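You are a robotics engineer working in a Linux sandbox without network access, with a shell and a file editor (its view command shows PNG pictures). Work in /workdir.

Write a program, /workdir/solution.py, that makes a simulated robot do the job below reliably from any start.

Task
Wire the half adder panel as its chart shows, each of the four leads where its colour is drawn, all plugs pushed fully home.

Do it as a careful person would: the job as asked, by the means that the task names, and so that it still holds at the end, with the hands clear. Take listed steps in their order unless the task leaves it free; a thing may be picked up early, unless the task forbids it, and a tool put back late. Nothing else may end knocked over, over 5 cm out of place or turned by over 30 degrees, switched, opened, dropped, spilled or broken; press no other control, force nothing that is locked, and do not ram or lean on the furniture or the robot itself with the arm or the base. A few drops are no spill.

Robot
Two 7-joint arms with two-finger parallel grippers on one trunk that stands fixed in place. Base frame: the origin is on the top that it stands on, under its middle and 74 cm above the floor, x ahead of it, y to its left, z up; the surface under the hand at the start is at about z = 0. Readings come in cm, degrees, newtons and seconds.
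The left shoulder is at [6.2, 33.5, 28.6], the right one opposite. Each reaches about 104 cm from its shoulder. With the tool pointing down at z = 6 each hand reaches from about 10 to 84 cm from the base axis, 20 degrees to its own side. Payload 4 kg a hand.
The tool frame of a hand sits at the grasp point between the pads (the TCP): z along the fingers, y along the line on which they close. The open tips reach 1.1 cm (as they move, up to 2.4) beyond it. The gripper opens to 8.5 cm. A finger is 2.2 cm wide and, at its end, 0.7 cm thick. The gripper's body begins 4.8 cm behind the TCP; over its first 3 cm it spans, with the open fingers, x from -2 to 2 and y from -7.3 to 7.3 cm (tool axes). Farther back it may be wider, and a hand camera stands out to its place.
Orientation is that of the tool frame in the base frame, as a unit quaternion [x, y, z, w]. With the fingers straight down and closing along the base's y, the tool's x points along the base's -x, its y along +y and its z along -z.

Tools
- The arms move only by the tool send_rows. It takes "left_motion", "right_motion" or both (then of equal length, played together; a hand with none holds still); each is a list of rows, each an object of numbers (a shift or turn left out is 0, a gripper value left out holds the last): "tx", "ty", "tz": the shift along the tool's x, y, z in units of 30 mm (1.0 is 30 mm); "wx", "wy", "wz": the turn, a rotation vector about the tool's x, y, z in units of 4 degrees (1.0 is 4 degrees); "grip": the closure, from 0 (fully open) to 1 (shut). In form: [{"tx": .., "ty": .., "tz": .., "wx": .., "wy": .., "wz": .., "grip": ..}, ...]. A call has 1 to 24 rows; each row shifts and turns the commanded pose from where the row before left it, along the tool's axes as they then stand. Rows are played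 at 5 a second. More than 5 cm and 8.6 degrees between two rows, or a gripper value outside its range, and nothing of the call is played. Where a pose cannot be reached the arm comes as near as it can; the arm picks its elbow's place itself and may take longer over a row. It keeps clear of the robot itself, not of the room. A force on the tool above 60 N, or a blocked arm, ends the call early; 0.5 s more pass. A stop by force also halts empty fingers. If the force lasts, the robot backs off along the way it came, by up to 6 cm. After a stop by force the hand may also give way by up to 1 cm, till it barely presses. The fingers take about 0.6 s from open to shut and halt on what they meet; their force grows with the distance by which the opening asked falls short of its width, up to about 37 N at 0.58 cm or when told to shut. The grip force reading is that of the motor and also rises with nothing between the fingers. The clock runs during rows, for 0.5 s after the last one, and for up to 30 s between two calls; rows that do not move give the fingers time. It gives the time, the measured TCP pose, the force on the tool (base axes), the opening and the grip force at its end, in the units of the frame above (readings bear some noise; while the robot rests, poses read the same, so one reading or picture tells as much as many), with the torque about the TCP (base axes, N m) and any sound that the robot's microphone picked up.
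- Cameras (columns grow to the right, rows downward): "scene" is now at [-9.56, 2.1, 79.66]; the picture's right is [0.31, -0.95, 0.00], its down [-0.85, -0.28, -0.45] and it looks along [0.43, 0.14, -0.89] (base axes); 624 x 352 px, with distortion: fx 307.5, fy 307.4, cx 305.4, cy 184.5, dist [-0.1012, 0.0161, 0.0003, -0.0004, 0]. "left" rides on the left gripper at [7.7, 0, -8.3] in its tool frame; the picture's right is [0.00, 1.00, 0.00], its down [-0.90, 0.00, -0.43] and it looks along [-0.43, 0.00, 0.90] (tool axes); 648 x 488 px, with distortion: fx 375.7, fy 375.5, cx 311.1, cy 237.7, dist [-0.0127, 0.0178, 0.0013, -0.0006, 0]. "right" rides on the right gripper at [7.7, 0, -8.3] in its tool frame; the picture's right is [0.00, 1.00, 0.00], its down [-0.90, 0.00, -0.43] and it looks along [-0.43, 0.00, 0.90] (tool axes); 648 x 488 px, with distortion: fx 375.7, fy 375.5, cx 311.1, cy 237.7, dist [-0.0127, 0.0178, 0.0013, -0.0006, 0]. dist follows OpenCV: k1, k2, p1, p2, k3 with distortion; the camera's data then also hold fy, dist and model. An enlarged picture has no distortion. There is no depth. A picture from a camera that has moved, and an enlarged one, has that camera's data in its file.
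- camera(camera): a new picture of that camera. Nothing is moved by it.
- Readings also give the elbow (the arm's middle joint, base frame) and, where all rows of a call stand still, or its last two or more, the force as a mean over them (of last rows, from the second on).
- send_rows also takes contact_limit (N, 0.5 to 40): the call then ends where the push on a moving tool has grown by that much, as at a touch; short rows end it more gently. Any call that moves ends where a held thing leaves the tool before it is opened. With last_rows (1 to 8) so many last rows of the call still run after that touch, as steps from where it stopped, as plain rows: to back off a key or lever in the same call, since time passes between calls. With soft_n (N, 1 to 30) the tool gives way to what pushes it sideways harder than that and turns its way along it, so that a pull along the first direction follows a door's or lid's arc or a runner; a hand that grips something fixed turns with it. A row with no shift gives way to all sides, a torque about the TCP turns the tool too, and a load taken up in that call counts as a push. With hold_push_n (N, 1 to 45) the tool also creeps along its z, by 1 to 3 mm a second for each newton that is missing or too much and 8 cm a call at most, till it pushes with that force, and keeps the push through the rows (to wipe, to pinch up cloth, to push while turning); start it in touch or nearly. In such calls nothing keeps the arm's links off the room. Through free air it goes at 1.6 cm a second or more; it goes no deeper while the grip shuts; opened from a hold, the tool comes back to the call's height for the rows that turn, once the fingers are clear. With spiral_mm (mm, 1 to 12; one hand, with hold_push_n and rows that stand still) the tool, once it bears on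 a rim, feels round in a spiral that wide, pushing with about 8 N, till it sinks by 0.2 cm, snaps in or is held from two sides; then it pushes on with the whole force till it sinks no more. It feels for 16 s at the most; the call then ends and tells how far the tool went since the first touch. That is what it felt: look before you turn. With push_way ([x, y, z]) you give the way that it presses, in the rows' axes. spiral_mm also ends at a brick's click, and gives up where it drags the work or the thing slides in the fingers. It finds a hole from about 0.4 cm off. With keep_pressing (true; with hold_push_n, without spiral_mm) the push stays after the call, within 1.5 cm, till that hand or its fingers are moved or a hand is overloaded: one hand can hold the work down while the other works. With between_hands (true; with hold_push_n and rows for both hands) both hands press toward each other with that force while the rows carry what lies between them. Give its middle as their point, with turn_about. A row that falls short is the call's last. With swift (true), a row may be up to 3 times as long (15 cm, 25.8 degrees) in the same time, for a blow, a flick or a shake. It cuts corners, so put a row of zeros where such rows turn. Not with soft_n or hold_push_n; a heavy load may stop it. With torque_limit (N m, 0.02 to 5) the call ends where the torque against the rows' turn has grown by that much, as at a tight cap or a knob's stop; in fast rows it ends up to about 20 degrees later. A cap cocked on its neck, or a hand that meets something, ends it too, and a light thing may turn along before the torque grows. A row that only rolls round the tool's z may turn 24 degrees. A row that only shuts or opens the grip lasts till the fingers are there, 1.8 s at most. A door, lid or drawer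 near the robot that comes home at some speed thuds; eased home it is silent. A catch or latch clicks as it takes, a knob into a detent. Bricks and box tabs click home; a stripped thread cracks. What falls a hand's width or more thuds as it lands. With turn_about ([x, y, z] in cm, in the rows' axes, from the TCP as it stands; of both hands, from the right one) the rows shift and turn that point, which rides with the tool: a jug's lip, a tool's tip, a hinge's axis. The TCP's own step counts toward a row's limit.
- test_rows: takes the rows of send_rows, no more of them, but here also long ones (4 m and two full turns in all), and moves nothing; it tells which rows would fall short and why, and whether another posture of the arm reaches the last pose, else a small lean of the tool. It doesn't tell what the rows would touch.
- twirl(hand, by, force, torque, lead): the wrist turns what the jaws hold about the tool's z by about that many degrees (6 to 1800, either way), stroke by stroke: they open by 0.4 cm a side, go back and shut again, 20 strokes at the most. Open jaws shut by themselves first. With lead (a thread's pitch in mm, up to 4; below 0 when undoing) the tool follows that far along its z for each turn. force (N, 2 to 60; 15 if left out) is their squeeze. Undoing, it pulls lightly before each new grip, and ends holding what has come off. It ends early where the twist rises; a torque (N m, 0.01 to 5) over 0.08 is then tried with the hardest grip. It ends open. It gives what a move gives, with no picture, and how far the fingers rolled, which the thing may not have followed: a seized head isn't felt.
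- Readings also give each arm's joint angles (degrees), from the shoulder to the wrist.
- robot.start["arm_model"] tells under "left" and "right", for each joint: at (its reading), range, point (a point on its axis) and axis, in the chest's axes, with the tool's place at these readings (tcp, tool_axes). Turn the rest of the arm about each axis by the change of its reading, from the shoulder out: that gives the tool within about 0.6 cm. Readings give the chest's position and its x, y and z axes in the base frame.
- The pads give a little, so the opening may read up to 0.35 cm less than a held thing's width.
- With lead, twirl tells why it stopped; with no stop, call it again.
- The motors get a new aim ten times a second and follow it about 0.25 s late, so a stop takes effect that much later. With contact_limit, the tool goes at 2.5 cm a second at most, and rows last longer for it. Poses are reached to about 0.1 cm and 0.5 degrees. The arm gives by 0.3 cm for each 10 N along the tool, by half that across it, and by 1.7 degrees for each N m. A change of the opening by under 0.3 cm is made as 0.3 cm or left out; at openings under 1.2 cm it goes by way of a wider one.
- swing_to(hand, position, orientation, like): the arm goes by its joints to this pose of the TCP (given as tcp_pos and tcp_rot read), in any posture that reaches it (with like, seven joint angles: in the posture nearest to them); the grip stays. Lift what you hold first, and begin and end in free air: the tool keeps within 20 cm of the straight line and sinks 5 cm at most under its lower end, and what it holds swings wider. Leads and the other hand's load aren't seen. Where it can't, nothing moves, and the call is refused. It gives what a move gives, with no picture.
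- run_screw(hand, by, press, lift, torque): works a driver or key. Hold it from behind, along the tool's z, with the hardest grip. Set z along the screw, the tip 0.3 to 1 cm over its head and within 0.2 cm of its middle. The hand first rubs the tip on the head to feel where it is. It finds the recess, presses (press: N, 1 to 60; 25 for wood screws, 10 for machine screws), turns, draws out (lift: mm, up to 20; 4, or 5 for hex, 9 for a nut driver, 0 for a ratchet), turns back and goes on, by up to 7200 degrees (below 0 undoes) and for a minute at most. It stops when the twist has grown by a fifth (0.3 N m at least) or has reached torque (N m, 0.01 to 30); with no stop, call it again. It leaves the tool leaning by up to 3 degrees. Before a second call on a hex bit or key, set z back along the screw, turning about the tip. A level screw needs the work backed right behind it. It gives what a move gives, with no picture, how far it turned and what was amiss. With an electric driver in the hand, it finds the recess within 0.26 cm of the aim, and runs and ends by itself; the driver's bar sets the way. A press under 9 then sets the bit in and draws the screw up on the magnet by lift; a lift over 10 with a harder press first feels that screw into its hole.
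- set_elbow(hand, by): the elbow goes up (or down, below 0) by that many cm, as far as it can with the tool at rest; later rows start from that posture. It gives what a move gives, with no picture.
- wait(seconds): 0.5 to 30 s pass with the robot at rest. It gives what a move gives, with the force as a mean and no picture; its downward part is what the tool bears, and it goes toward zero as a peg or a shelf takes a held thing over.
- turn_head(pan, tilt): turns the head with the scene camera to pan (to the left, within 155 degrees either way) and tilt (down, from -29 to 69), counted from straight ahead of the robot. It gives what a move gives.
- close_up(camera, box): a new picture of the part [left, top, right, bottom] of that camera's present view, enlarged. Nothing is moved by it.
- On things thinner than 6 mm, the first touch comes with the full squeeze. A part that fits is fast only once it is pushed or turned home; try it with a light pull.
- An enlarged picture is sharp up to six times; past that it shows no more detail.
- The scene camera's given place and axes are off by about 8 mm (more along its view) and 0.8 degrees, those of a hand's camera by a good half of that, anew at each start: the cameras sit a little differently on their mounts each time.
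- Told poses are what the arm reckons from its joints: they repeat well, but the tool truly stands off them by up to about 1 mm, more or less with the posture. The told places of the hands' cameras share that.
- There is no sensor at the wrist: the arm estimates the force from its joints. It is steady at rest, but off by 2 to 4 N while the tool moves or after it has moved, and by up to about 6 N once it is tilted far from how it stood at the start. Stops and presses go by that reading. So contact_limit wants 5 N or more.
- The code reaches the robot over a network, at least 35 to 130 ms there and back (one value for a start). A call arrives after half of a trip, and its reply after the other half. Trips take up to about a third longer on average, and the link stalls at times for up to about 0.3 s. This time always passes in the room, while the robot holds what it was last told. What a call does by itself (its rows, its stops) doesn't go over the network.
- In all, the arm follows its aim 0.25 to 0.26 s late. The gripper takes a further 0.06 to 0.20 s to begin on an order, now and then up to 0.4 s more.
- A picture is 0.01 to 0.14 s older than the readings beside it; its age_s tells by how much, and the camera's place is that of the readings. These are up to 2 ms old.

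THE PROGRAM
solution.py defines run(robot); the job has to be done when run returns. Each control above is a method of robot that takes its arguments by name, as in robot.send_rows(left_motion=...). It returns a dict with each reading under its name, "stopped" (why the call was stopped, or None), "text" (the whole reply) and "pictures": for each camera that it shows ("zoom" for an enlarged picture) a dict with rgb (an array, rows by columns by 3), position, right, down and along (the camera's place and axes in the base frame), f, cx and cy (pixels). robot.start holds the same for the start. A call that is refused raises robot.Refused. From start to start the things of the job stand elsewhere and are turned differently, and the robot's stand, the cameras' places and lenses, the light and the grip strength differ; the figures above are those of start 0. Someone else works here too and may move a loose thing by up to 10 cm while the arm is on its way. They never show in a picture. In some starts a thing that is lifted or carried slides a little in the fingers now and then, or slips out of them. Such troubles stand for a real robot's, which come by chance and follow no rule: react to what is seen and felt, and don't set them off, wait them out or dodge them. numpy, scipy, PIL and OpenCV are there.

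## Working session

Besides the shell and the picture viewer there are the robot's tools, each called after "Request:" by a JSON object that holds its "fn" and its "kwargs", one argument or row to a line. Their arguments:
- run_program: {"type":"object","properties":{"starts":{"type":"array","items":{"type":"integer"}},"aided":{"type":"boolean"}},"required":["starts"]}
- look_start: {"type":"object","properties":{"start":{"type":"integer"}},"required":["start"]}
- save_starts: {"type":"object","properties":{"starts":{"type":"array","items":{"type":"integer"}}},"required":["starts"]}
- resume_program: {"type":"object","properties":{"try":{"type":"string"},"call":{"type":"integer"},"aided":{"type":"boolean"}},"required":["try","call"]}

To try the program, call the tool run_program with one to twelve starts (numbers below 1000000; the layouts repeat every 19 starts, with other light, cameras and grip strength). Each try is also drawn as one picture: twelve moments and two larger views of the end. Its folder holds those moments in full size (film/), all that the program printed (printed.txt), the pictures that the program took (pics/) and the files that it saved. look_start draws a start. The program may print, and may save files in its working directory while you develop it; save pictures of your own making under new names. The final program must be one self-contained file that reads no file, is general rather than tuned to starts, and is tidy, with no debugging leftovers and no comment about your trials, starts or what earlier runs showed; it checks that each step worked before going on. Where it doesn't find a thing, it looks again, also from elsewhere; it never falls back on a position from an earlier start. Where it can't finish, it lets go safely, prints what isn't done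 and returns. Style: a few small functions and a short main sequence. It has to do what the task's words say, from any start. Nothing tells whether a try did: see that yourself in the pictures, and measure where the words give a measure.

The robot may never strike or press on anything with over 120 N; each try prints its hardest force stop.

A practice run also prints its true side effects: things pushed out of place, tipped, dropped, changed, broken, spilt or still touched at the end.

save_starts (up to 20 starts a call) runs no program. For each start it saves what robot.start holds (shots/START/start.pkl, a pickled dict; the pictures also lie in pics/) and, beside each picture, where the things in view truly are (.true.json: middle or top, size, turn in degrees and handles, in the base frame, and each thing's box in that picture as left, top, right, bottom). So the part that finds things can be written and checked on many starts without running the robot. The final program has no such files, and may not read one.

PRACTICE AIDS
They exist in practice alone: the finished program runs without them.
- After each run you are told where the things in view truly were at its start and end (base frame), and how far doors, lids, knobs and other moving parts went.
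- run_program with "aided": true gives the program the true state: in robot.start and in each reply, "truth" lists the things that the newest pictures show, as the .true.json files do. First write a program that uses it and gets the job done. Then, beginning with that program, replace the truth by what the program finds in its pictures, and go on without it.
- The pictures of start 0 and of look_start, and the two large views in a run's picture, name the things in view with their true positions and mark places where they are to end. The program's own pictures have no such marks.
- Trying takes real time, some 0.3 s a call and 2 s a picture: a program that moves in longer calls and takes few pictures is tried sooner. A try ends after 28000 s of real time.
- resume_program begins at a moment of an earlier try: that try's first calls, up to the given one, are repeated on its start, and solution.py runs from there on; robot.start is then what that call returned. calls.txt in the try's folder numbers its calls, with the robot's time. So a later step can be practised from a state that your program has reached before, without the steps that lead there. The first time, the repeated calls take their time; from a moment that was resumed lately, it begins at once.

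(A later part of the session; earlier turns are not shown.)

```bash
cd /workdir; cat src/3_task.py
```

```text
# ---------------------------------------------------------------- getting to know the bench

def viewpoint(point, distance, yaw, lean=0.0):
    """The tool's pose from which the camera sees a point clear of the fingers, leaning from straight above."""
    rotation = turn(UP, yaw) @ turn(EY, 191.5 + lean)
    return pose(point - rotation @ (CAMERA_AT + distance * turn(EY, -11.5) @ UP), rotation)


def scene_pictures(robot):
    yield robot.camera(camera="scene")["pictures"]["scene"]
    for pan, tilt in ((10, 55), (35, 60), (-10, 60), (20, 45)):
        robot.turn_head(pan=pan, tilt=tilt)
        yield robot.camera(camera="scene")["pictures"]["scene"]


def locate_panel(robot, arms):
    for picture in scene_pictures(robot):
        panel = find_panel(View(picture))
        if panel is not None:
            return panel
        for arm in arms:
            arm.shift(5 * UP - 2 * EX)
    raise Setback("the panel was not found")


def learn_wiring(robot, room):
    """Notes where the chart stands and the colour that it draws at each socket."""
    for picture in scene_pictures(robot):
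        panel = find_panel(View(picture))
        chart = panel is not None and read_chart(View(picture, white_of(View(picture), panel)), panel)
        if chart:
            room.chart, room.wiring = shifted(chart[0], -panel[:3, 3] * [1, 1, 0]), chart[1]
            return
    raise Setback("the chart could not be read")


def calibrate(arm):
    """Finds how the hand's camera really sits, and the panel's exact place; tells whether that worked."""
    room, views = arm.room, []
    for lean in (15, -15, 15, 0, -15, 15, 0):
        targets = [viewpoint(room.panel[:3, 3], 25, yaw, lean) for yaw in range(0, 360, 15)]
        paths = [[target @ pose([0, side, 0]) for side in (-6, 6)] for target in targets
                 if all(target[:3, 1] @ view.hand[:3, 1] < 0.6 for view in views[-4:])]
        with suppress(Setback):
            views += arm.look_along(paths, room.panel[:3, 3], 1.3)
            found = len(views) >= 6 and fit_mount(views, room.panel)
            if found:
                arm.mount, room.panel = found
                arm.white = white_of(views[-1], room.panel)
                return True
    return False


def look_down(arms, spot, zoom):
    """Three views of a spot from above, taken by the handier arm."""
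    above = np.clip(spot, [17, -99, 0], arms[0].room.panel[:3, 3] + [8, 19, 0])
    paths = [[viewpoint(above + size * corner, 42, yaw, lean) for corner in circle(3)] for size in (-6, 6)
             for yaw in (-105, -90, -75, 75, 90, 105) for lean in (-10, 0, 10)]
    return handiest(arms, paths).look_along(paths, spot, zoom)


def examine(arms, spot):
    """Looks closely round a spot and notes the exact poses of the loose plugs there."""
    views = look_down(arms, spot, 3.5)
    for colour in HUES:
        fits = [fit_plug(views, colour, rough) for rough in find_plugs(views, colour)[:4]]
        arms[0].room.note(views, colour, [settled(plug, views[0].eye) for plug, shares in fits if np.median(shares) > 0.4])


def search(arms, colour):
    """The loose plugs of one colour, looked for first where that lead was last seen."""
    room = arms[0].room
    middle = room.panel[:3, 3] * [1, 1, 0]
    last = np.mean([plug[1, 3] - middle[1] for plug in room.loose[colour]] or LOOKOUTS[:1])
    for x, y in product((-6, 3), sorted(LOOKOUTS, key=lambda y: abs(y - np.clip(1.3 * last, -19, 16)))):
        room.views = look_down(arms, middle + [x, y, 0], 1)
        for name in HUES:
            room.note(room.views, name, find_plugs(room.views, name))
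        rough, looked_at = list(room.loose[colour]), []
        for spot in [place(plug, MIDDLE) for plug in rough[:3]]:
            if all(np.linalg.norm(spot - other) > 4.5 for other in looked_at):
                examine(arms, spot)
                looked_at.append(spot)
        plugs = [plug for plug in room.loose[colour] if not any(plug is other for other in rough)]
        if plugs:
            return plugs
    raise Setback(f"no loose {colour} plug was found")


# ---------------------------------------------------------------- taking a plug and laying it down

def grasp(tilt, flipped=False, roll=0.0, depth=0.5):
    """The tool's pose in the plug's frame, leaning from square to the plug toward its cord.

    The fingertips reach past the plug's axis by depth.
    """
    rotation = turn(EY, tilt - 90) @ turn(UP, 180 * flipped)
    tip = FINGER_TIP @ rotation.T
    return pose(rotation=turn(UP, roll)) @ pose([-depth - tip[:, 0].min(), 0, -1.37 - tip[:, 2].mean()], rotation)


def way_down(low):
    """Poses from high above down to this one, with no shift along the line on which the fingers close."""
    up = UP - low[2, 1] * low[:3, 1]
    return [shifted(low, share * max(HOVER - low[2, 3], 8) * up / max(up[2], 0.5)) for share in (1, 0.6, 0.25, 0)]


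def pick_paths(plug, holds):
    """Two ways to the plug for each hold; they begin a little aside, where the camera gets a second view."""
    paths = [way_down(plug @ hold) for hold in holds]
    return [[path[0] @ pose([-3.5, side, -3.0])] + path for path in paths for side in (-4, 4)]


def socket_ways(room, index, hold):
    """Paths into a socket from every side that end with the hand drawn back, the socket, and each path's cost."""
    socket = room.socket(index)
    homes = [pose(socket, turn(UP, side) @ PIN_DOWN) @ hold for side in range(0, 360, 15)]
    paths = [way_down(home) + [home @ pose([0, 0, -4])] for home in homes]
    return paths, socket, [room.crowding(socket, home) for home in homes]


def rolls(plug):
    """From which sides a plug may be taken: from above if it lies, from all round if it stands."""
    return range(0, 360, 30) if abs(plug[2, 2]) > 0.6 else [0]


def plan_pick(arms, plugs, index):
    """The best arm, plug, holds and stances from which the plug can go straight on into the socket, or None."""
    plans = []
    for arm in sorted(arms, key=lambda arm: arm.parked):
        for tilt, penalty in ((45, 0), (50, 10), (40, 25)):
            ends, end_costs, _ = arm.stances(*socket_ways(arm.room, index, grasp(tilt)))
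            for plug in plugs if len(ends) else []:
                holds = [grasp(tilt, roll=roll) for roll in rolls(plug)]
                goals, costs, indices = arm.stances(pick_paths(plug, holds), plug[:3, 3])
                costs = 3 * (costs + (end_costs + effort(goals[:, None], ends)).min(1))
                total = (costs + effort(arm.q, goals)).min(initial=np.inf) / 3 + penalty + SWITCH_COST * arm.parked
                plans.append((total, arm, plug, holds, (goals, costs, indices)))
        if min([plan[0] for plan in plans], default=np.inf) < 2 * SWITCH_COST:
            break
    return best_of(plans)


def plan_rescue(arms, plugs):
    """Like plan_pick, but with any hold that will lift one of the plugs."""
    plans = []
    for arm, plug in product(arms, plugs):
        holds = [grasp(tilt, flipped, roll, 0.3) for tilt in (30, 15, 0, -15, -30, -45) for flipped in (False, True)
                 for roll in {*rolls(plug), -15, 15}]
        goals, costs, indices = arm.stances(pick_paths(plug, holds), plug[:3, 3])
        costs = costs + 200 * np.abs([hold[0, 1] for hold in holds])[indices // 2]
        total = (costs + effort(arm.q, goals) / 3).min(initial=np.inf) + SWITCH_COST * arm.parked
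        plans.append((total, arm, plug, holds, (goals, 3 * costs, indices)))
    return best_of(plans)


def best_of(plans):
    plans = [plan for plan in plans if plan[0] < np.inf]
    return min(plans, key=lambda plan: plan[0] + 2 * plan[1].room.whim(1))[1:] if plans else None


def close_in(arm, colour, known, hold):
    """Comes down to just over a plug, following it by sight; gives its pose as seen last."""
    plug, views = known, [arm.look(place(known, MIDDLE), 2.5)]
    for stage in (0, 2, 2, 2):
        if arm.move(way_down(plug @ hold)[stage], contact_limit=12):
            raise Setback("something is in the way above the plug")
        views.append(arm.look(place(plug, MIDDLE), 2.2))
        seen, shares = fit_plug(views, colour, plug, (0.2, 0.5, 0.5, 8, 2, 1, 0.03))
        share = shares[-1]
        if share < 0.5:
            # The hand may have brushed the cord, which swings the plug round.
            views = views[-1:]
            swung = [plug @ pose(MIDDLE, turn(EX, angle)) @ pose(-MIDDLE) for angle in (0, 15, -15, 30, -30)]
            seen, share = best_fit(views[0], colour, swung, (0.02, 0.7, 0.7, 10, 1, 1, 0.03))
        before, plug = plug, seen if abs(seen[2, 2]) > 0.6 else settled(seen, views[-1].eye)
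        still = np.abs(place(plug, BODY) - place(before, BODY)).max() < 0.4
        if share < 0.35 or not (still or arm.has_room([shifted(plug @ hold, 0.3 * UP)], known[:3, 3])[0]):
            break
        if stage and still:
            return plug
    raise Setback(f"the {colour} plug is not where it was seen")


def pick(colour, arm, plug, holds, stances):
    """Takes a loose plug and lifts it."""
    arm.other.park()
    hold = holds[arm.travel(*stances) // 2]
    known, plug = plug, close_in(arm, colour, plug, hold)
    if arm.move(plug @ hold, 0.3, contact_limit=8):
        arm.shift(0.1 * UP)
    for _ in range(2):
        held = np.linalg.inv(arm.tcp) @ plug
        if np.linalg.norm(np.linalg.inv(held)[:3, 3] - hold[:3, 3]) > 0.55:
            raise Setback("the fingers did not get round the plug")
        arm.grip(1.0)
        if arm.has_plug:
            break
        arm.grip(JAWS_OPEN)
        arm.shift(0.3 * UP)
    else:
        raise Setback("the fingers did not close on the plug alone")
    # The pads centre the plug and turn two of its flats toward themselves.
    face, pin = held[:3, 3] * [1, 0, 1], unit(held[:3, 2] * [1, 0, 1])
    arm.lead, arm.hold = colour, np.linalg.inv(pose(face, axes_of(pin, pin[0] * EY)))
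    if arm.move(way_down(arm.tcp)[0], contact_limit=20) or not arm.has_plug:
        raise Setback("the plug did not come up with the hand")
    arm.room.loose[colour] = [other for other in arm.room.loose[colour] if other is not known]


def resting_poses(arm, anchor):
    """Poses for a plug on free table; first those that are near the hand and point away from the panel."""
    room, rods = arm.room, arm.room.rods()
    middle = room.panel[:3, 3] * [1, 1, 0]
    spots = middle + np.mgrid[-22:9:3, -31:26:3, 0.6:1].T.reshape(-1, 3)
    plugs = [lying_pose(spot, pin) for spot, pin in product(spots, circle(12))
             if anchor is None or np.linalg.norm(spot - 1.5 * pin - anchor) < CORD_REACH - 2]
    plugs.sort(key=lambda plug: np.linalg.norm(plug[:2, 3] - arm.tcp[:2, 3]) - 20 * unit(plug[:3, 3] - middle) @ plug[:3, 2]
               + 0.1 * room.whim(1))
    for plug in plugs:
        patch = place(plug, np.mgrid[-0.3:0, -2:2.1:0.25, -4:1.6:0.25].T.reshape(-1, 3))
        if room.distance(patch + UP, rods).min() > 1.2:
            yield plug, room.is_bare(patch)


def handy_poses(arms, arm, anchor, index, swerves):
    """Resting poses from which a plug can be taken to a socket, even if it swerves by these angles."""
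    takers = [each for each in arms if len(each.stances(*socket_ways(arm.room, index, grasp(45)))[0])]

    def is_handy(plug):
        return any(each.stances(pick_paths(plug, [grasp(45)]))[1].min(initial=np.inf) < 60 for each in takers)

    for plug, bare in resting_poses(arm, anchor):
        if (bare or len(swerves) < 2) and all(is_handy(plug @ pose(rotation=turn(EX, angle))) for angle in swerves):
            yield plug


def lay_down(arms, arm, index):
    """Lays the held plug where it is easy to take, else on any free spot, else on what is under it."""
    low = shifted(arm.tcp, -arm.tcp[2, 3] * UP)
    for swerves in ((0, 20, -20), (0,), ()):
        paths = (way_down(plug @ arm.hold) for plug in handy_poses(arms, arm, arm.room.anchor(arm.lead), index, swerves))
        with suppress(Setback):
            low = arm.visit(list(islice((path for path in paths if len(arm.stances([path])[0])), 6)))[-1]
            break
    if arm.has_plug:
        arm.move(shifted(low, 0.1 * UP), contact_limit=8)
    withdraw(arm)


def hoist(arms, arm, index):
    """Lifts the held plug till the lead's other one hangs over a handy spot, and lets that down there."""
    room, socket = arm.room, arm.room.socket(index)
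    turns = [path[0][:3, :3] for path in socket_ways(room, index, arm.hold)[0]]
    room.loose[arm.lead] = []
    for swerves in ((0, 25, -25), (0,), ()):
        # The plug comes down on its pin and falls over toward the hand, which leaves for the socket.
        plugs = list(islice((plug for plug in handy_poses(arms, arm, socket, room.partner(index), swerves)
                             if unit(plug[:2, 3] - socket[:2]) @ plug[:2, 2] > 0.9), 4))
        paths = [[pose(plug[:3, 3] + share * (socket - plug[:3, 3]) + height * UP, rotation)
                  for share, height in ((0, 33), (0, 25.5), (0.35, 17.5))] for plug in plugs for rotation in turns]
        with suppress(Setback):
            chosen = arm.travel(*arm.stances(paths))
            arm.call("wait", seconds=2)
            for target in paths[chosen][1:]:
                arm.move(target, 1.0)
            room.loose[arm.lead] = [plugs[chosen // len(turns)]]
            return


def withdraw(arm):
    """Lets go and draws the hand back and up."""
    arm.lead = None
    arm.grip(JAWS_OPEN)
    if arm.tcp[2, 3] < HOVER - 2:
        arm.move(arm.tcp @ pose([0, 0, -4]), contact_limit=8)
        if arm.shift((HOVER + 1 - arm.tcp[2, 3]) * UP, contact_limit=8):
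            # A cord has caught on the hand; wider jaws and another way out let it slip off.
            arm.shift(-1.0 * UP, contact_limit=8)
            arm.grip(0.4)
            arm.move(arm.tcp @ pose([0, 0, -3]), contact_limit=12)
            arm.grip(JAWS_OPEN)
            arm.shift((HOVER + 1 - arm.tcp[2, 3]) * UP, contact_limit=30)


def fetch(arms, index):
    """Takes a loose plug so that it can go into the socket, first getting it to lie handier if need be; gives the arm."""
    room = arms[0].room
    colour, partner = room.wiring[index], room.partner(index)
    for _ in range(4):
        plugs = search(arms, colour)
        if plan := plan_pick(arms, plugs, index):
            pick(colour, *plan)
            return plan[0]
        if plan := plan_rescue(arms, plugs):
            pick(colour, *plan)
            lay_down(arms, plan[0], index)
        elif partner in room.seated:
            arm = take_seated(arms, partner)
            draw_out(arm)
            hoist(arms, arm, partner)
            insert(arm, partner)
    raise Setback(f"no {colour} plug lies so that it can be plugged in")


# ---------------------------------------------------------------- plugging in

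def check_hold(arm):
    """Looks how the plug sits between the fingers now; gives the view."""
    if not arm.has_plug:
        raise Setback("the plug has slipped from the fingers")
    view = arm.look(place(arm.plug, 0.6 * UP), 3.2)
    arm.hold = np.linalg.inv(fit_held(view, arm.lead, arm.plug)) @ arm.tcp
    return view


def sight_socket(views, guess):
    """The point nearest to the lines of sight to a socket, drawn gently toward the guess."""
    weights = np.diag([0.02, 0.02, 0.3])
    pulls = weights @ guess
    for view in views:
        middle = socket_middle(view, guess)
        if middle is not None:
            ray = unit(middle - view.eye)
            across = np.eye(3) - np.outer(ray, ray)
            weights, pulls = weights + across, pulls + across @ middle
    return np.linalg.solve(weights, pulls)


def bring_over(arm, index, shunned):
    """Carries the held plug to just over a socket, about upright; gives the socket's place as seen from there.

    If it can, the hand avoids pointing the shunned way.
    """
    for _ in range(2):
        paths, socket, costs = socket_ways(arm.room, index, arm.hold)
        arm.visit(paths, socket, [cost + 300 * (path[0][:3, 2] @ shunned > 0.9) for path, cost in zip(paths, costs)])
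        check_hold(arm)
        if arm.tilt < 9:
            break
    views = [arm.look(socket, 3)]
    arm.aim(socket + 2.2 * UP, contact_limit=12)
    return sight_socket(views + [arm.look(socket, 3)], socket)


def clear_socket(arm, socket):
    """Lowers the pin over a socket, and with it pushes aside any cord that the plug might come to stand on."""
    arm.aim(socket + 0.4 * UP, contact_limit=12)
    view = check_hold(arm)
    beside_pin = place(arm.plug, np.mgrid[0:1, -0.7:0.71:0.1, 0.3:1.85:0.1].T.reshape(-1, 3))
    if np.mean(view.sample(view.tint(), beside_pin) > 0.5) > 0.03:
        sweep(arm, socket + 0.1 * UP)


def sweep(arm, middle):
    """Strokes outward with the pin on four sides, each as far as there is room."""
    arm.aim(middle, contact_limit=8)
    for way in circle(4) @ axes_of(UP, arm.tcp[:3, 1]).T:
        steps = [shifted(arm.tcp, middle - arm.tip + reach * way) for reach in np.arange(0.5, 3.1, 0.5)]
        reach = 0.5 * np.cumprod(arm.has_room(steps)).sum()
        if reach > 0.9:
            arm.aim(middle + reach * way, contact_limit=8)
            arm.aim(middle, contact_limit=8)


def straighten(arm, socket):
    """Turns the hand to stand the held plug upright, if there is room for that; tells whether it is about upright."""
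    upright = axes_of(-UP, arm.tcp[:3, 1])
    if arm.tilt > 3 and arm.has_room([pose(socket, upright) @ arm.hold])[0]:
        arm.move(pose(socket + (PIN + 0.4) * UP, upright) @ arm.hold, contact_limit=12)
    return arm.tilt < 9


def enter(arm, socket):
    """Feels for the hole along the camera's line of sight, where the tip's place is least sure; tells if it went in."""
    ahead = unit(arm.tcp[:3, 2] * [1, 1, 0])
    for offset in (0, 0, 0.17, -0.17, 0.34, -0.34):
        arm.aim(socket + 0.4 * UP, contact_limit=12)
        check_hold(arm)
        if not straighten(arm, socket):
            break
        for height in (0.3, 0.2):
            arm.aim(socket + height * UP + offset * ahead, contact_limit=12)
        arm.unloaded = arm.reading("contact_force")
        arm.shift(-0.85 * UP, 0.07, contact_limit=11)
        check_hold(arm)
        if arm.tip[2] < socket[2] - 0.24 and arm.tilt < 12:
            arm.shift((arm.tip - place(arm.plug, MIDDLE)) * [1, 1, 0])
            return True
        arm.shift(0.6 * UP)
    return False


def grip_standing(arm, index, face):
    """Closes the open fingers on the plug that stands in a socket."""
    arm.hold = grasp(np.degrees(np.arcsin(-arm.tcp[2, 2])))
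    arm.move(pose(face, axes_of(-UP, arm.tcp[:3, 1])) @ arm.hold, contact_limit=12)
    arm.unloaded = arm.reading("contact_force")
    arm.grip(1.0)
    if arm.has_plug or arm.reading("gripper_width") < 1:
        arm.room.seated.remove(index)
    if not arm.has_plug:
        raise Setback("the fingers did not close on a plug in the socket")
    arm.lead = arm.room.wiring[index]


def push_home(arm, index, socket):
    """Pushes the held plug into the socket it stands in and leaves it; false, still holding it, if it stays high."""
    rise = PIN
    for force, allowance in PUSHES:
        arm.bear(force)
        arm.bear(0)
        arm.grip(JAWS_OPEN)
        arm.room.seated.add(index)
        view = arm.look(socket + 1.5 * UP, 2.2)
        before, rise = rise, np.fmin(*(rise_of(view, arm.lead, socket, part) for part in (BODY, TAIL)))
        # A plug that cords hide is pushed twice and then left to the last inspection.
        if rise < allowance or np.isnan([before, rise]).all():
            withdraw(arm)
            return True
        grip_standing(arm, index, socket + np.nan_to_num(rise) * UP)
        if rise > max(0.15, before - 0.05):
            break
    return False


def draw_out(arm):
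    arm.shift(1.8 * UP, 0.3)
    arm.shift((HOVER - arm.tcp[2, 3]) * UP, contact_limit=20)


def insert(arm, index):
    """Plugs the held plug in; where it won't go home, draws it and comes again from another side."""
    shunned = np.zeros(3)
    for _ in range(2):
        socket = bring_over(arm, index, shunned)
        clear_socket(arm, socket)
        if enter(arm, socket) and push_home(arm, index, socket):
            return
        draw_out(arm)
        shunned = arm.tcp[:3, 2]
    raise Setback("the plug does not go home")


def take_seated(arms, index):
    """Grips the plug that stands in a socket; gives the arm."""
    room = arms[0].room
    ways = socket_ways(room, index, grasp(45))
    arm = handiest(arms, *ways)
    arm.move(arm.visit(*ways)[-1], contact_limit=12)
    grip_standing(arm, index, room.socket(index))
    return arm


def plug_in(arms, index):
    """Gets a plug home in a socket: the one that stands there already, or else a loose one."""
    room = arms[0].room
    if index in room.seated:
        arm = take_seated(arms, index)
        if push_home(arm, index, room.socket(index)):
            return
        draw_out(arm)
    else:
        arm = fetch(arms, index)
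        other_end = room.loose[arm.lead]
        if other_end and room.anchor(arm.lead) is None and not plan_pick(arms, other_end, room.partner(index)):
            hoist(arms, arm, index)
    insert(arm, index)


def recover(arms, index):
    """After a setback: lays down what a hand still holds and takes the hands up."""
    for arm in arms:
        with suppress(Setback):
            if arm.lead and arm.has_plug:
                if arm.tcp[2, 3] < HOVER - 2:
                    draw_out(arm)
                lay_down(arms, arm, index)
            elif not arm.parked:
                withdraw(arm)


def wire(arms, index):
    """Plugs one socket, and starts over in another way after a setback."""
    room = arms[0].room
    for room.setbacks in range(TRIES):
        try:
            plug_in(arms, index)
            break
        except Setback as setback:
            print(f"{SOCKET_NAMES[index]}: {setback}")
            recover(arms, index)
    room.setbacks = 0


def inspect(arms, allowance):
    """Looks along the panel from its side; gives the sockets whose plugs are not seen to be home."""
    room = arms[0].room
    middle = room.panel[:3, 3] + 1.5 * UP
    paths = [[viewpoint(middle, 28, yaw + swerve, lean) for swerve in (-16, 0, 16)]
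             for yaw in (-105, -90, -75, 75, 90, 105) for lean in (-48, -40, 40)]
    rises = [levelled([rise_of(view, colour, room.socket(index)) for index, colour in enumerate(room.wiring)])
             for view in handiest(arms, paths).look_along(paths, middle, 2.4)]
    rises = np.ma.median(np.ma.masked_invalid(rises), 0).filled(PIN)
    return [index for index in ORDER if rises[index] > allowance or index not in room.seated]


# ---------------------------------------------------------------- the job

def get_ready(robot, arms):
    """Finds the panel and reads the chart; gives the arms that can work at the panel."""
    room = arms[0].room
    room.panel = locate_panel(robot, arms)
    for arm in arms:
        arm.grip(JAWS_OPEN)
        arm.park()
    learn_wiring(robot, room)
    workers = [arm for arm in arms if calibrate(arm)]
    if not workers:
        raise Setback("neither hand's camera could make out the sockets")
    return workers


def run(robot):
    readings, room, undone = dict(robot.start), Room(), ORDER
    arms = [Arm(robot, side, readings, room) for side in ("left", "right")]
    arms[0].other, arms[1].other = arms[1], arms[0]
    try:
        workers = get_ready(robot, arms)
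        for allowance in ALLOWANCES:
            for index in undone:
                wire(workers, index)
            undone = inspect(workers, allowance)
            if not undone:
                break
        for arm in arms:
            arm.park()
    except Setback as setback:
        print(f"Stopped: {setback}")
    print(f"Not seen to be home: {', '.join(SOCKET_NAMES[i] for i in undone)}" if undone else "All eight plugs are home.")
```

```bash
cd /workdir; cat dev/x_e6.py; echo ------; cat dev/x_push.py; echo ------; cat dev/k30.py; echo ------; cat dev/k27.py; echo -----; cat dev/k31.py; echo ----; cat dev/sum.sh; cat dev/ed.py; ls runs | tail -30
```

```text
OFF = -0.4
def press(arm, force, reach):
    spiral = turn(UP, np.arange(24) * 45) @ EX * np.linspace(0, reach, 24)[:, None]
    rows = [dict(zip(("tx", "ty", "tz"), step.tolist())) for step in (np.roll(spiral, -1, 0) - spiral) @ arm.tcp[:3, :3] / 3]
    r = arm.call("send_rows", **{f"{arm.side}_motion": rows}, hold_push_n=force, push_way=(-arm.tcp[2, :3]).tolist())

def experiment(arm, socket):
    arm.shift(OFF * unit(arm.tcp[:3, 2] * [1, 1, 0]))
    press(arm, 24, 0.5); state(arm, 'pressed'); peek(arm, socket); state(arm, 'later')
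------


CASES = {588: ('023_start26', 90, 'blue'), 1391: ('023_start26', 190, 'green'), 941: ('023_start21', 117, 'blue'), 1207: ('023_start31', 154, 'green')}
def state(arm, tag=''):
    log(tag, 'tcp', arm.tcp[:3, 3], 'F', arm.reading('contact_force') - arm.unloaded, 'M', arm.reading('moment'), 'w', arm.reading('gripper_width'), arm.reading('gripper_force'))
def peek(arm, socket):
    v = arm.look(socket + 1.5 * UP, 2.2); log('   peek', v.name, truth_near(arm.lead, arm.plug))
    return v
def run(robot):
    name, n, colour = CASES[min(CASES, key=lambda t: abs(t - robot.start['clock']))]
    arms, arm, room = restore(robot, name, n, colour)
    index = int(np.argmin([np.linalg.norm(room.socket(i) - arm.tip) for i in range(8)]))
    socket = room.socket(index)
    arm.unloaded = arm.reading('contact_force') - 5 * UP
    arm.shift((arm.tip - place(arm.plug, MIDDLE)) * [1, 1, 0])
    state(arm, 'start')
    experiment(arm, socket)
    arm.bear(0); arm.grip(JAWS_OPEN)
    view = arm.look(socket + 1.5 * UP, 2.2)
    rise_of(view, colour, socket)
    print(open('log.txt').read()[-90:])
------
import sys,re; sys.path.insert(0,'dev')
from k27 import *
import lib
arms,room,start=setup(32); a=arms[0]
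spot = [46, min(1.2 * a.shoulder[1], room.panel[1, 3] + 16), 70]
goals,costs,idx=a.stances([[pose(spot, turn(EY, 125) @ turn(UP, roll))] for roll in range(0, 360, 30)])
T=(np.zeros(3),np.inf)
r=np.argsort(10*costs+effort(a.q,goals))
print(a.q)
for i in r[:40]:
    q=np.linspace(a.q,goals[i],12); print(goals[i].round(),round(10*costs[i]),round(effort(a.q,goals[i])),a.leeway(q,T).round(1))
------
import sys,re,types; sys.path.insert(0,'dev')
from lib import *
def setup(n):
    start=pickle.load(open(f'shots/{n}/start.pkl','rb')); readings=dict(start); room=Room()
    fake=types.SimpleNamespace(start=start)
    arms=[Arm(fake,s,readings,room) for s in ('left','right')]
    arms[0].other,arms[1].other=arms[1],arms[0]
    room.panel=find_panel(View(start['pictures']['scene']))
    return arms,room,start
if __name__=='__main__':
  for n in sys.argv[1:]:
    arms,room,start=setup(n)
    print(n,room.panel[:3,3])
    for a in arms:
        print(a.side,a.q,a.tcp[:3,3],'room',a.clearance(a.q[None],room.rods())[1],'other',a.clearance(a.q[None],a.other.rods())[1])
        spot = [46, min(1.2 * a.shoulder[1], room.panel[1, 3] + 16), 70]
        goals,costs,idx=a.stances([[pose(spot, turn(EY, 125) @ turn(UP, roll))] for roll in range(0, 360, 30)])
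        print(len(goals), np.sort(a.leeway(goals,(np.zeros(3),np.inf)))[::-1][:5] if len(goals) else '')
        try: print(a.route(goals,10*costs))
        except Setback as e: print(e)
-----
import sys,re; sys.path.insert(0,'dev')
from lib import *
ims=[]
for n in (22,25,26,27,29,31):
    v=load('023_start23',n); t=min(truths(v,'red'),key=lambda t:np.linalg.norm(t['centre']-v.hand[:3,3]))
    guess=v.hand@np.linalg.inv(grasp(45))
    whole, share = best_fit(v, 'red', [guess], (0.03, 0.1, 0.5, 0.7, 2, 1, 0.03))
    print(n,t['centre'],t['tilt'],'whole',desc(whole),share)
    out=[]
    for pitch in (0,-20,20,-35,35):
        g=whole@pose([0,0,-2.0],turn(EY,pitch))@pose([0,0,2.0])
        for roll in (0,15,-15):
            p,s=best_fit(v,'red',[g@pose(rotation=turn(UP,roll))],(0.1, 0.07, 0.5, 0.7, 10, 20, 0.008), NOSE)
            out.append((s,pitch,roll,p))
        s,pi,ro,p=max(out[-3:],key=lambda o:o[0]); print('   ',pi,ro,round(s,2),desc(p),'pitch %.1f' % np.degrees(np.arcsin(p[:3, 2] @ unit((p[:3, 3] - v.eye) * [1, 1, 0]))))
    ims.append(draw(v,[max(out,key=lambda o:o[0])[3]],0.8))
sheet(ims,3)
----
#!/bin/sh
# short digest of a run's log
for d in "$@"; do f=$d/log.txt; [ -f $f ] || f=$d/printed.txt; echo "--- $d"
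grep -E "plug_in|^[A-Z]|STOP|TEXT|lay_down|inspect|NOTE" $f | sed -E 's/^\[ *([0-9]+)\| *[0-9]+\] +/\1 /; s/plug_in ======== /\n/; s/ cpu [0-9]+//; s/STOP (left|right) (send_rows|swing_to) stopped( in row [0-9]+)? \((left|right) hand\): /STOP /; s/the force on the tool changed by as much as was asked.*/touch/; s/TEXT heard: ([a-z]+) .*/\1/; s/; the commanded.*//' | sed -E "s/NOTE refused.*/ref/; s/NOTE //; s/ NOTE//; s/ v[0-9]+$//; s/TEXT (left|right) hand out of reach.*/reach/" | cut -c1-90 | tr '\n' '|' | sed -E 's/[0-9]+ \|([a-z]+ [0-9])/\n\1/g'; echo; done
def sub(f, a, b):
    s = open(f).read(); assert s.count(a) == 1, (f, a, s.count(a)); open(f, 'w').write(s.replace(a, b))
def between(f, a, b, new):
    s = open(f).read(); i, j = s.index(a), s.index(b); assert i < j; open(f, 'w').write(s[:i] + new + s[j:])
H, V, A, T = ['/workdir/src/' + n for n in ('0_head.py', '1_vision.py', '2_arms.py', '3_task.py')]
D = '/workdir/dev/hooks.py'
019_start3
019_start4
019_start5
019_start7
019_start8
019_start9
020_start7
021_start10
022_start7
023_start17
023_start19
023_start20
023_start21
023_start23
023_start25
023_start26
023_start29
023_start31
023_start32
023_start34
023_start37
025_start26
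026_start26
027_start26
028_start26
029_start26
030_start26
031_start26
032_start26
033_start26
```

```bash
cd /workdir; for n in 028 029 030 031 032 033; do echo "== $n"; cut -c1-200 runs/${n}_start26/log.txt | tail -14; done; ls dev/x_e*; for i in 3 4 5; do echo "-- e$i"; cat dev/x_e$i.py; done
```

```text
== 028
[  602|  23]    peek v005  TRUE [34.8, 8.8, 5.0] -105.0 2
[  602|  24] step tcp [32.74  9.37  6.87] F [-2.2 -0.3 11.5] M [0.09 0.11 0.23] w 1.23 25.5
[  603|  25] step tcp [32.75  9.36  6.86] F [-2.   0.6 12.9] M [0.1  0.06 0.27] w 1.23 25.9
[  604|  27]    peek v006  TRUE [34.8, 8.8, 5.0] -105.0 3
[  605|  29] step tcp [32.74  9.35  6.82] F [-1.8  0.7 14.9] M [0.12 0.   0.28] w 1.23 25.7
[  606|  30] step tcp [32.75  9.34  6.79] F [-2.2  1.5 16.3] M [ 0.13 -0.05  0.23] w 1.23 25.8
[  607|  31]    peek v007  TRUE [34.8, 8.8, 4.9] -105.0 3
[  608|  33] step tcp [32.79  9.32  6.74] F [-2.1  1.4 17.3] M [ 0.06 -0.08  0.17] w 1.23 25.6
[  609|  36] step tcp [32.76  9.33  6.66] F [-1.   1.3 17.6] M [ 0.07 -0.08  0.18] w 1.23 25.3
[  610|  38]    peek v008  TRUE [34.8, 8.8, 4.9] -105.0 3
[  617|  52] NOTE rise 0.45 (0.4) v009
  38]    peek v008  TRUE [34.8, 8.8, 4.9] -105.0 3
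[  617|  52] NOTE rise 0.45 (0.4) v009

== 029
[  623|  66] wiggle tcp [32.43  9.42  7.99] F [-2.5 -1.3 16.9] M [ 0.16 -0.15  0.36] w 0.39 21.5
[  624|  70]    peek v009  TRUE [34.7, 8.8, 4.5] -104.0 0
[  625|  72] wiggle tcp [32.47  9.46  7.99] F [-3.  -2.6 19.1] M [ 0.13 -0.14  0.31] w 0.39 21.6
[  626|  75]    peek v010  TRUE [34.7, 8.8, 4.5] -105.0 1
[  627|  77] wiggle tcp [32.48  9.42  7.97] F [-1.4 -0.8 18.5] M [ 0.17 -0.17  0.35] w 0.39 22.3
[  628|  81]    peek v011  TRUE [34.7, 8.8, 4.5] -104.0 1
[  630|  84] wiggle tcp [32.43  9.36  7.98] F [-0.4  1.  17.9] M [ 0.23 -0.07  0.34] w 0.39 22.0
[  631|  87]    peek v012  TRUE [34.7, 8.8, 4.5] -104.0 1
[  632|  90] wiggle tcp [32.43  9.39  7.98] F [-0.8 -1.  18.4] M [ 0.13 -0.04  0.23] w 0.39 22.0
[  633|  94]    peek v013  TRUE [34.7, 8.8, 4.5] -104.0 1
[  640| 109] NOTE rise -0.05 (0.0) v014
 94]    peek v013  TRUE [34.7, 8.8, 4.5] -104.0 1
[  640| 109] NOTE rise -0.05 (0.0) v014

== 030
[  606|  31] step tcp [32.63  9.39  6.21] F [-1.  -1.9 17.5] M [ 0.03 -0.2   0.23] w 1.23 25.7
[  607|  33]    peek v008  TRUE [34.7, 8.8, 4.5] -106.0 0
[  608|  35] step tcp [32.63  9.37  5.85] F [-0.2 -1.4 18. ] M [ 0.05 -0.16  0.23] w 1.23 26.1
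[  609|  37]    peek v009  TRUE [34.7, 8.8, 4.5] -106.0 0
[  610|  38] step tcp [32.63  9.37  5.84] F [-1.  -2.3 23. ] M [-0.01 -0.12  0.23] w 1.23 25.6
[  612|  40]    peek v010  TRUE [34.7, 8.8, 4.5] -106.0 0
[  613|  42] step tcp [32.62  9.38  5.84] F [-2.  -3.3 29. ] M [-0.09 -0.12  0.23] w 1.23 26.0
[  614|  45]    peek v011  TRUE [34.7, 8.8, 4.5] -106.0 0
[  615|  46] step tcp [32.62  9.38  5.83] F [-2.9 -4.4 34.9] M [-0.15 -0.11  0.23] w 1.23 25.7
[  616|  49]    peek v012  TRUE [34.7, 8.8, 4.5] -106.0 0
[  626|  62] NOTE rise -0.03 (0.0) v013
 49]    peek v012  TRUE [34.7, 8.8, 4.5] -106.0 0
[  626|  62] NOTE rise -0.03 (0.0) v013

== 031
right_elbow: [9.7, -0.2, 54.7]
right joints allow a turn about the tool's z of: [130.0, -150.0]
chest position: [-0.02, 0.01, 28.56]
chest axes: [[1.0, 0.0, 0.0003], [0.0, 1.0, 0.0001], [-0.0003, -0.0001, 1.0]]
head pan, tilt: [-9.2, 56.1]
heard: snap
stops so far: 1
[  599|  14] pressed tcp [32.62  9.39  5.82] F [-2.6 -2.6 25.2] M [-0.08 -0.08  0.27] w 1.23 25.5
[  600|  16]    peek v003  TRUE [34.7, 8.8, 4.5] -106.0 0
[  600|  16] later tcp [32.62  9.39  5.82] F [-2.6 -2.4 25.3] M [-0.1  -0.1   0.26] w 1.23 26.3
[  608|  25] NOTE rise 0.01 (0.0) v004
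[-2.6 -2.4 25.3] M [-0.1  -0.1   0.26] w 1.23 26.3
[  608|  25] NOTE rise 0.01 (0.0) v004

== 032
[  590|   3]  held v001 c=[34.61  8.87  5.37] yaw=-91.4 tilt=2.6 pitch -2.6 d [ 0.07  0.02 -0.  ]  TRUE [34.8, 8.8, 5.4] -105.0 2
[  592|   7]  held v002 c=[34.6   8.87  5.37] yaw=-90.2 tilt=2.7 pitch -2.7 d [ 0.01 -0.01  0.  ]  TRUE [34.8, 8.8, 5.4] -105.0 2
[  593|   8] start tcp [32.72  9.32  7.28] F [1.1 0.9 5. ] M [0.21 0.09 0.29] w 1.23 24.9
[  599|  22] pressed tcp [32.87  9.31  5.84] F [-5.6 -2.3 22.3] M [-0.15 -0.19  0.22] w 1.23 25.8
[  600|  24]    peek v003  TRUE [34.8, 8.8, 4.7] -106.0 2
[  600|  24] later tcp [32.87  9.31  5.84] F [-5.4 -2.1 22.4] M [-0.17 -0.18  0.23] w 1.23 26.3
[  609|  34] NOTE rise 0.26 (0.2) v004
[-5.4 -2.1 22.4] M [-0.17 -0.18  0.23] w 1.23 26.3
[  609|  34] NOTE rise 0.26 (0.2) v004

== 033
[  590|   4]  held v001 c=[34.61  8.87  5.37] yaw=-91.4 tilt=2.6 pitch -2.6 d [ 0.07  0.02 -0.  ]  TRUE [34.8, 8.8, 5.4] -105.0 2
[  592|   7]  held v002 c=[34.6   8.86  5.37] yaw=-89.4 tilt=2.6 pitch -2.5 d [ 0.   -0.01  0.  ]  TRUE [34.8, 8.8, 5.4] -105.0 2
[  593|   9] start tcp [32.72  9.32  7.28] F [1.4 0.9 4.9] M [0.2  0.06 0.24] w 1.23 24.9
[  599|  22]   TEXT heard: snap snap
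[  599|  22] pressed tcp [32.42  9.42  5.84] F [ 1.7 -2.5 24.7] M [0.   0.08 0.27] w 1.23 25.8
[  600|  25]    peek v003  TRUE [34.6, 8.8, 4.7] -105.0 2
[  600|  25] later tcp [32.42  9.43  5.83] F [ 2.  -2.  24.2] M [0.04 0.03 0.33] w 1.23 26.3
[  609|  37] NOTE rise 0.12 (0.2) v004
 F [ 2.  -2.  24.2] M [0.04 0.03 0.33] w 1.23 26.3
[  609|  37] NOTE rise 0.12 (0.2) v004

dev/x_e1.py
dev/x_e2.py
dev/x_e3.py
dev/x_e4.py
dev/x_e5.py
dev/x_e6.py
dev/x_elbow.py
-- e3
TILT, SHOULDER = 45, False
def press(arm, socket, force):
    spot = arm.tcp[:3, 3]
    for k in range(12):
        missing, along = force - (arm.reading("contact_force") - arm.unloaded)[2], arm.tcp[:3, 2]
        if abs(missing) < 3: break
        more = -np.clip(missing, -6, 6) * UP
        arm.shift(GIVE * (more + 0.5 * along * (along @ more)) + (spot - arm.tcp[:3, 3]) * [1, 1, 0], 0.15)
        state(arm, 'step')
        if k % 2: peek(arm, socket)
def experiment(arm, socket):
    if SHOULDER:
        arm.bear(18); arm.bear(0); arm.grip(JAWS_OPEN)
        view = peek(arm, socket); rise = rise_of(view, arm.lead, socket)
        rotation = turn(EY, TILT - 90)
        hold = pose([0, 0, -3.35] - rotation @ [0, 0, 2.35], rotation)
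        arm.move(pose(socket + rise * UP, axes_of(-UP, arm.tcp[:3, 1])) @ hold, contact_limit=12)
        arm.unloaded = arm.reading('contact_force')
        arm.grip(1.0); state(arm, 'gripped'); peek(arm, socket)
    press(arm, socket, 36)
-- e4
TILT, SHOULDER, FORCE = 45, True, 28
def experiment(arm, socket):
    if SHOULDER:
        arm.bear(18); arm.bear(0); arm.grip(JAWS_OPEN)
        view = peek(arm, socket); rise = rise_of(view, arm.lead, socket)
        rotation = turn(EY, TILT - 90)
        hold = pose([0, 0, -3.35] - rotation @ [0, 0, 2.35], rotation)
        arm.move(pose(socket + rise * UP, axes_of(-UP, arm.tcp[:3, 1])) @ hold, contact_limit=12)
        arm.unloaded = arm.reading('contact_force')
        arm.grip(1.0); state(arm, 'gripped'); peek(arm, socket)
    arm.bear(FORCE); state(arm, 'borne'); peek(arm, socket)
    ahead = unit(arm.tcp[:3, 2] * [1, 1, 0]); side = arm.tcp[:3, 1]
    for way in (-ahead, -ahead, -ahead, ahead, side, -side, -side, side):
        arm.shift(0.2 * way, 0.15); state(arm, 'wiggle'); peek(arm, socket)
-- e5
K = 0.0
def experiment(arm, socket):
    for k in range(12):
        missing, along = 36 * UP + arm.unloaded - arm.reading("contact_force"), arm.tcp[:3, 2]
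        if missing[2] < 4: break
        step = -0.3 * UP + K * 0.3 * unit(along * [1, 1, 0])
        arm.shift(step, 0.15); state(arm, 'step'); peek(arm, socket)
```

```bash
cd /workdir; cat dev/lib.py; python dev/k30.py | head -30; python dev/k27.py 32 | cut -c1-200; nproc
```

```text
import glob, pickle, json, time, sys
exec(''.join(open(f).read() for f in sorted(glob.glob('/workdir/src/*.py'))))
np.set_printoptions(precision=2, suppress=True, linewidth=180)
def hand_of(s, h): return pose(s[h + '_tcp_pos'], Rotation.from_quat(s[h + '_tcp_rot']).as_matrix())
def draw(view, plugs, zoom=1, gamma=0.7):
    im = (255 * np.clip(view.picture['rgb'] / 255, 0, 1) ** gamma).astype(np.uint8)
    im = cv2.resize(im, None, fx=zoom, fy=zoom, interpolation=cv2.INTER_CUBIC)
    px = lambda P: ((view.pixels(P) + 0.5) * zoom - 0.5)
    for p in plugs:
        h = cv2.convexHull(px(place(p, BODY)).astype(np.float32))
        cv2.polylines(im, [(h * 16).astype(np.int32)], True, (0, 255, 255), 1, cv2.LINE_AA, 4)
        a, b = (px(place(p, [[0, 0, 0], [0, 0, PIN]])) * 16).astype(int)
        cv2.line(im, tuple(a), tuple(b), (255, 0, 255), 1, cv2.LINE_AA, 4)
    return im
def sheet(ims, cols, name='/workdir/pics/m.png'):
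    h, w = max(i.shape[0] for i in ims), max(i.shape[1] for i in ims)
    W = np.zeros((h * -(-len(ims) // cols), w * cols, 3), np.uint8)
    for k, i in enumerate(ims): W[h * (k // cols):h * (k // cols) + i.shape[0], w * (k % cols):w * (k % cols) + i.shape[1]] = i
    cv2.imwrite(name, W[..., ::-1])
def desc(p):
    a = p[:3, 2]; return f"c={place(p,[0,0,-1.1])} yaw={(np.degrees(np.arctan2(a[1],a[0]))+90+180)%360-180:.1f} tilt={np.degrees(np.arccos(-a[2])):.1f}"
def load(run, n):
    d = sorted(glob.glob(f'/workdir/runs/{run}*'), key=len)[0] + '/v%03d' % n
    m = pickle.load(open(d + '.pkl', 'rb')); pic = dict(m['pic'], rgb=cv2.imread(d + '.png')[..., ::-1].copy())
    v = View(pic, m['white'], m['hand'], m['mount']); v.meta = m; v.name = 'v%03d' % n
    return v
def truths(v, colour): return [t for t in (v.meta['truth'] or []) if t['name'] == colour + ' banana plug']
def truth_pose(t):
    a=np.radians(t['yaw']-90); ph=np.radians(t['tilt']); pin=np.array([np.cos(a)*np.sin(ph),np.sin(a)*np.sin(ph),-np.cos(ph)])
    return lying_pose(np.array(t['centre'])+1.1*pin,pin)
[  28.4   11.    33.7   97.8   -6.4   73.  -173.4]
[ -20.  -15.  -19.   68.   -4.   71. -152.] 70 88 [ 1.4  0.6 -0.  -0.6 -0.9 -1.  -0.8 -0.3  0.2  1.   2.1  3.2]
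[ -20.  -15.  -19.   68.   -4.   71. -122.] 70 92 [ 1.4  0.6 -0.  -0.6 -0.9 -1.  -0.8 -0.3  0.2  1.   2.1  3.2]
[-20. -15. -19.  68.  -4.  71. -92.] 70 100 [ 1.4  0.6 -0.  -0.6 -0.9 -1.  -0.8 -0.3  0.3  1.   2.1  3.2]
[-20. -15. -19.  68.  -4.  71. -62.] 70 110 [ 1.4  0.6 -0.  -0.6 -0.9 -1.  -0.8 -0.3  0.1  1.   2.1  3.2]
[-20. -15. -19.  68.  -4.  71. -32.] 70 121 [ 1.4  0.6 -0.  -0.6 -0.9 -1.  -0.8 -0.6  0.3  1.   2.1  3.2]
[-20. -15. -19.  68.  -4.  71.  -2.] 70 135 [ 1.4  0.6 -0.  -0.6 -0.9 -1.  -0.9 -0.3  0.3  1.   2.1  3.2]
[ -36.  -17.  -25.   68.  -14.   73. -145.] 105 102 [ 1.4  0.  -1.2 -2.2 -2.9 -3.1 -3.  -2.3 -1.2  0.5  2.8  3.2]
[ -36.  -17.  -25.   68.  -14.   73. -115.] 105 107 [ 1.4  0.  -1.2 -2.2 -2.9 -3.1 -3.  -2.3 -1.2  0.5  2.8  3.2]
[-20. -15. -19.  68.  -4.  71.  28.] 70 149 [ 1.4  0.6 -0.  -0.6 -0.9 -1.1 -0.8 -0.3  0.3  1.   2.1  3.2]
[-36. -17. -25.  68. -14.  72. -85.] 105 114 [ 1.4  0.  -1.2 -2.2 -2.9 -3.1 -3.  -2.3 -1.2  0.5  1.9  3.2]
[-36. -17. -25.  68. -14.  72. -55.] 105 124 [ 1.4  0.  -1.2 -2.2 -2.9 -3.1 -3.  -2.3 -1.2  0.   2.1  3.2]
[-20. -15. -19.  68.  -4.  71.  58.] 70 164 [ 1.4  0.6 -0.  -0.6 -1.  -1.  -0.8 -0.3  0.2  1.   2.1  3.2]
[-36. -17. -25.  68. -14.  72. -25.] 105 135 [ 1.4 -0.  -1.2 -2.2 -2.9 -3.1 -3.  -2.3 -1.2  0.5  2.8  3.2]
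[-20. -15. -19.  68.  -4.  71.  88.] 69 179 [ 1.4  0.6 -0.  -0.6 -1.  -1.  -0.8 -0.3  0.2  1.   2.1  3.2]
[-36. -17. -25.  68. -14.  72.   5.] 105 147 [ 1.4 -0.  -1.2 -2.2 -2.9 -3.1 -3.  -2.4 -1.2  0.5  2.8  3.2]
[ -49.  -19.  -29.   67.  -23.   75. -139.] 137 116 [ 1.4 -0.6 -2.4 -3.8 -4.7 -5.1 -4.9 -4.1 -2.6 -0.5  2.3  3.2]
[ -49.  -19.  -29.   67.  -23.   75. -109.] 137 121 [ 1.4 -0.6 -2.4 -3.8 -4.7 -5.1 -4.9 -4.1 -2.6 -0.5  2.3  3.2]
[-49. -19. -29.  67. -23.  75. -79.] 137 127 [ 1.4 -0.6 -2.4 -3.8 -4.7 -5.1 -4.9 -4.1 -2.6 -0.5  1.5  3.2]
[-20. -15. -19.  68.  -4.  71. 118.] 69 195 [ 1.4  0.6 -0.  -0.8 -0.9 -1.  -0.8 -0.3  0.2  1.   2.1  3.2]
[-35. -17. -25.  68. -14.  72.  35.] 105 161 [ 1.4 -0.  -1.2 -2.2 -2.9 -3.1 -3.  -2.4 -1.2  0.5  2.7  3.2]
[-49. -19. -29.  68. -23.  75. -49.] 137 136 [ 1.4 -0.6 -2.4 -3.8 -4.7 -5.1 -4.9 -4.1 -2.6 -0.7  1.7  3.2]
[-35. -17. -25.  68. -14.  72.  65.] 105 175 [ 1.4 -0.  -1.2 -2.2 -2.9 -3.1 -3.  -2.4 -1.2  0.5  2.7  3.2]
[-20. -15. -19.  68.  -4.  71. 148.] 70 212 [ 1.4  0.6 -0.  -0.9 -0.9 -1.  -0.8 -0.3  0.2  1.   2.1  3.2]
[-49. -19. -29.  68. -23.  74. -19.] 137 147 [ 1.4 -0.6 -2.4 -3.8 -4.7 -5.1 -5.  -4.1 -2.6 -0.5  2.3  3.2]
[ -61.  -21.  -31.   67.  -32.   78. -133.] 165 128 [ 1.4 -1.2 -3.5 -5.3 -6.4 -6.9 -6.7 -5.6 -3.7 -1.1  2.   3.2]
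[-35. -17. -25.  68. -14.  72.  95.] 104 190 [ 1.4 -0.  -1.2 -2.2 -2.9 -3.1 -3.  -2.4 -1.2  0.5  2.7  3.2]
[-49. -19. -29.  68. -23.  74.  11.] 137 159 [ 1.4 -0.6 -2.4 -3.8 -4.7 -5.1 -5.  -4.1 -2.6 -0.5  2.3  3.2]
[ -61.  -21.  -31.   67.  -32.   78. -103.] 165 133 [ 1.4 -1.2 -3.5 -5.3 -6.4 -6.9 -6.7 -5.6 -3.7 -1.1  2.1  3.2]
[-61. -21. -31.  67. -32.  78. -73.] 165 139 [ 1.4 -1.2 -3.5 -5.3 -6.4 -6.9 -6.7 -5.6 -3.7 -1.1  1.3  3.2]
32 [32.19 12.3   3.4 ]
left [  28.4   11.    33.7   97.8   -6.4   73.  -173.4] [43.66 32.37 29.67] room [1.4] other [1.4]
250 [3.26 3.26 3.26 3.26 3.26]
(array([[  69.04,   27.29,   86.19,   72.75,  -13.05,   89.3 , -118.46],
       [  91.73,   29.23,  120.58,   69.67,  -23.69,   90.94, -135.13],
       [ 133.4 ,   19.98,  156.9 ,   68.99,  -25.42,   76.05, -135.35]]), np.int64(20))
right [ 20.6  27.4 -22.2  80.7  10.4  73.9 136.6] [45.65 -5.55 26.46] room [3.24] other [3.24]
574 [3.26 3.26 3.26 3.26 3.26]
(array([[-24.24, -13.13,   0.25,  67.74, -20.63,  74.  , 140.61]]), np.int64(116))
2
```

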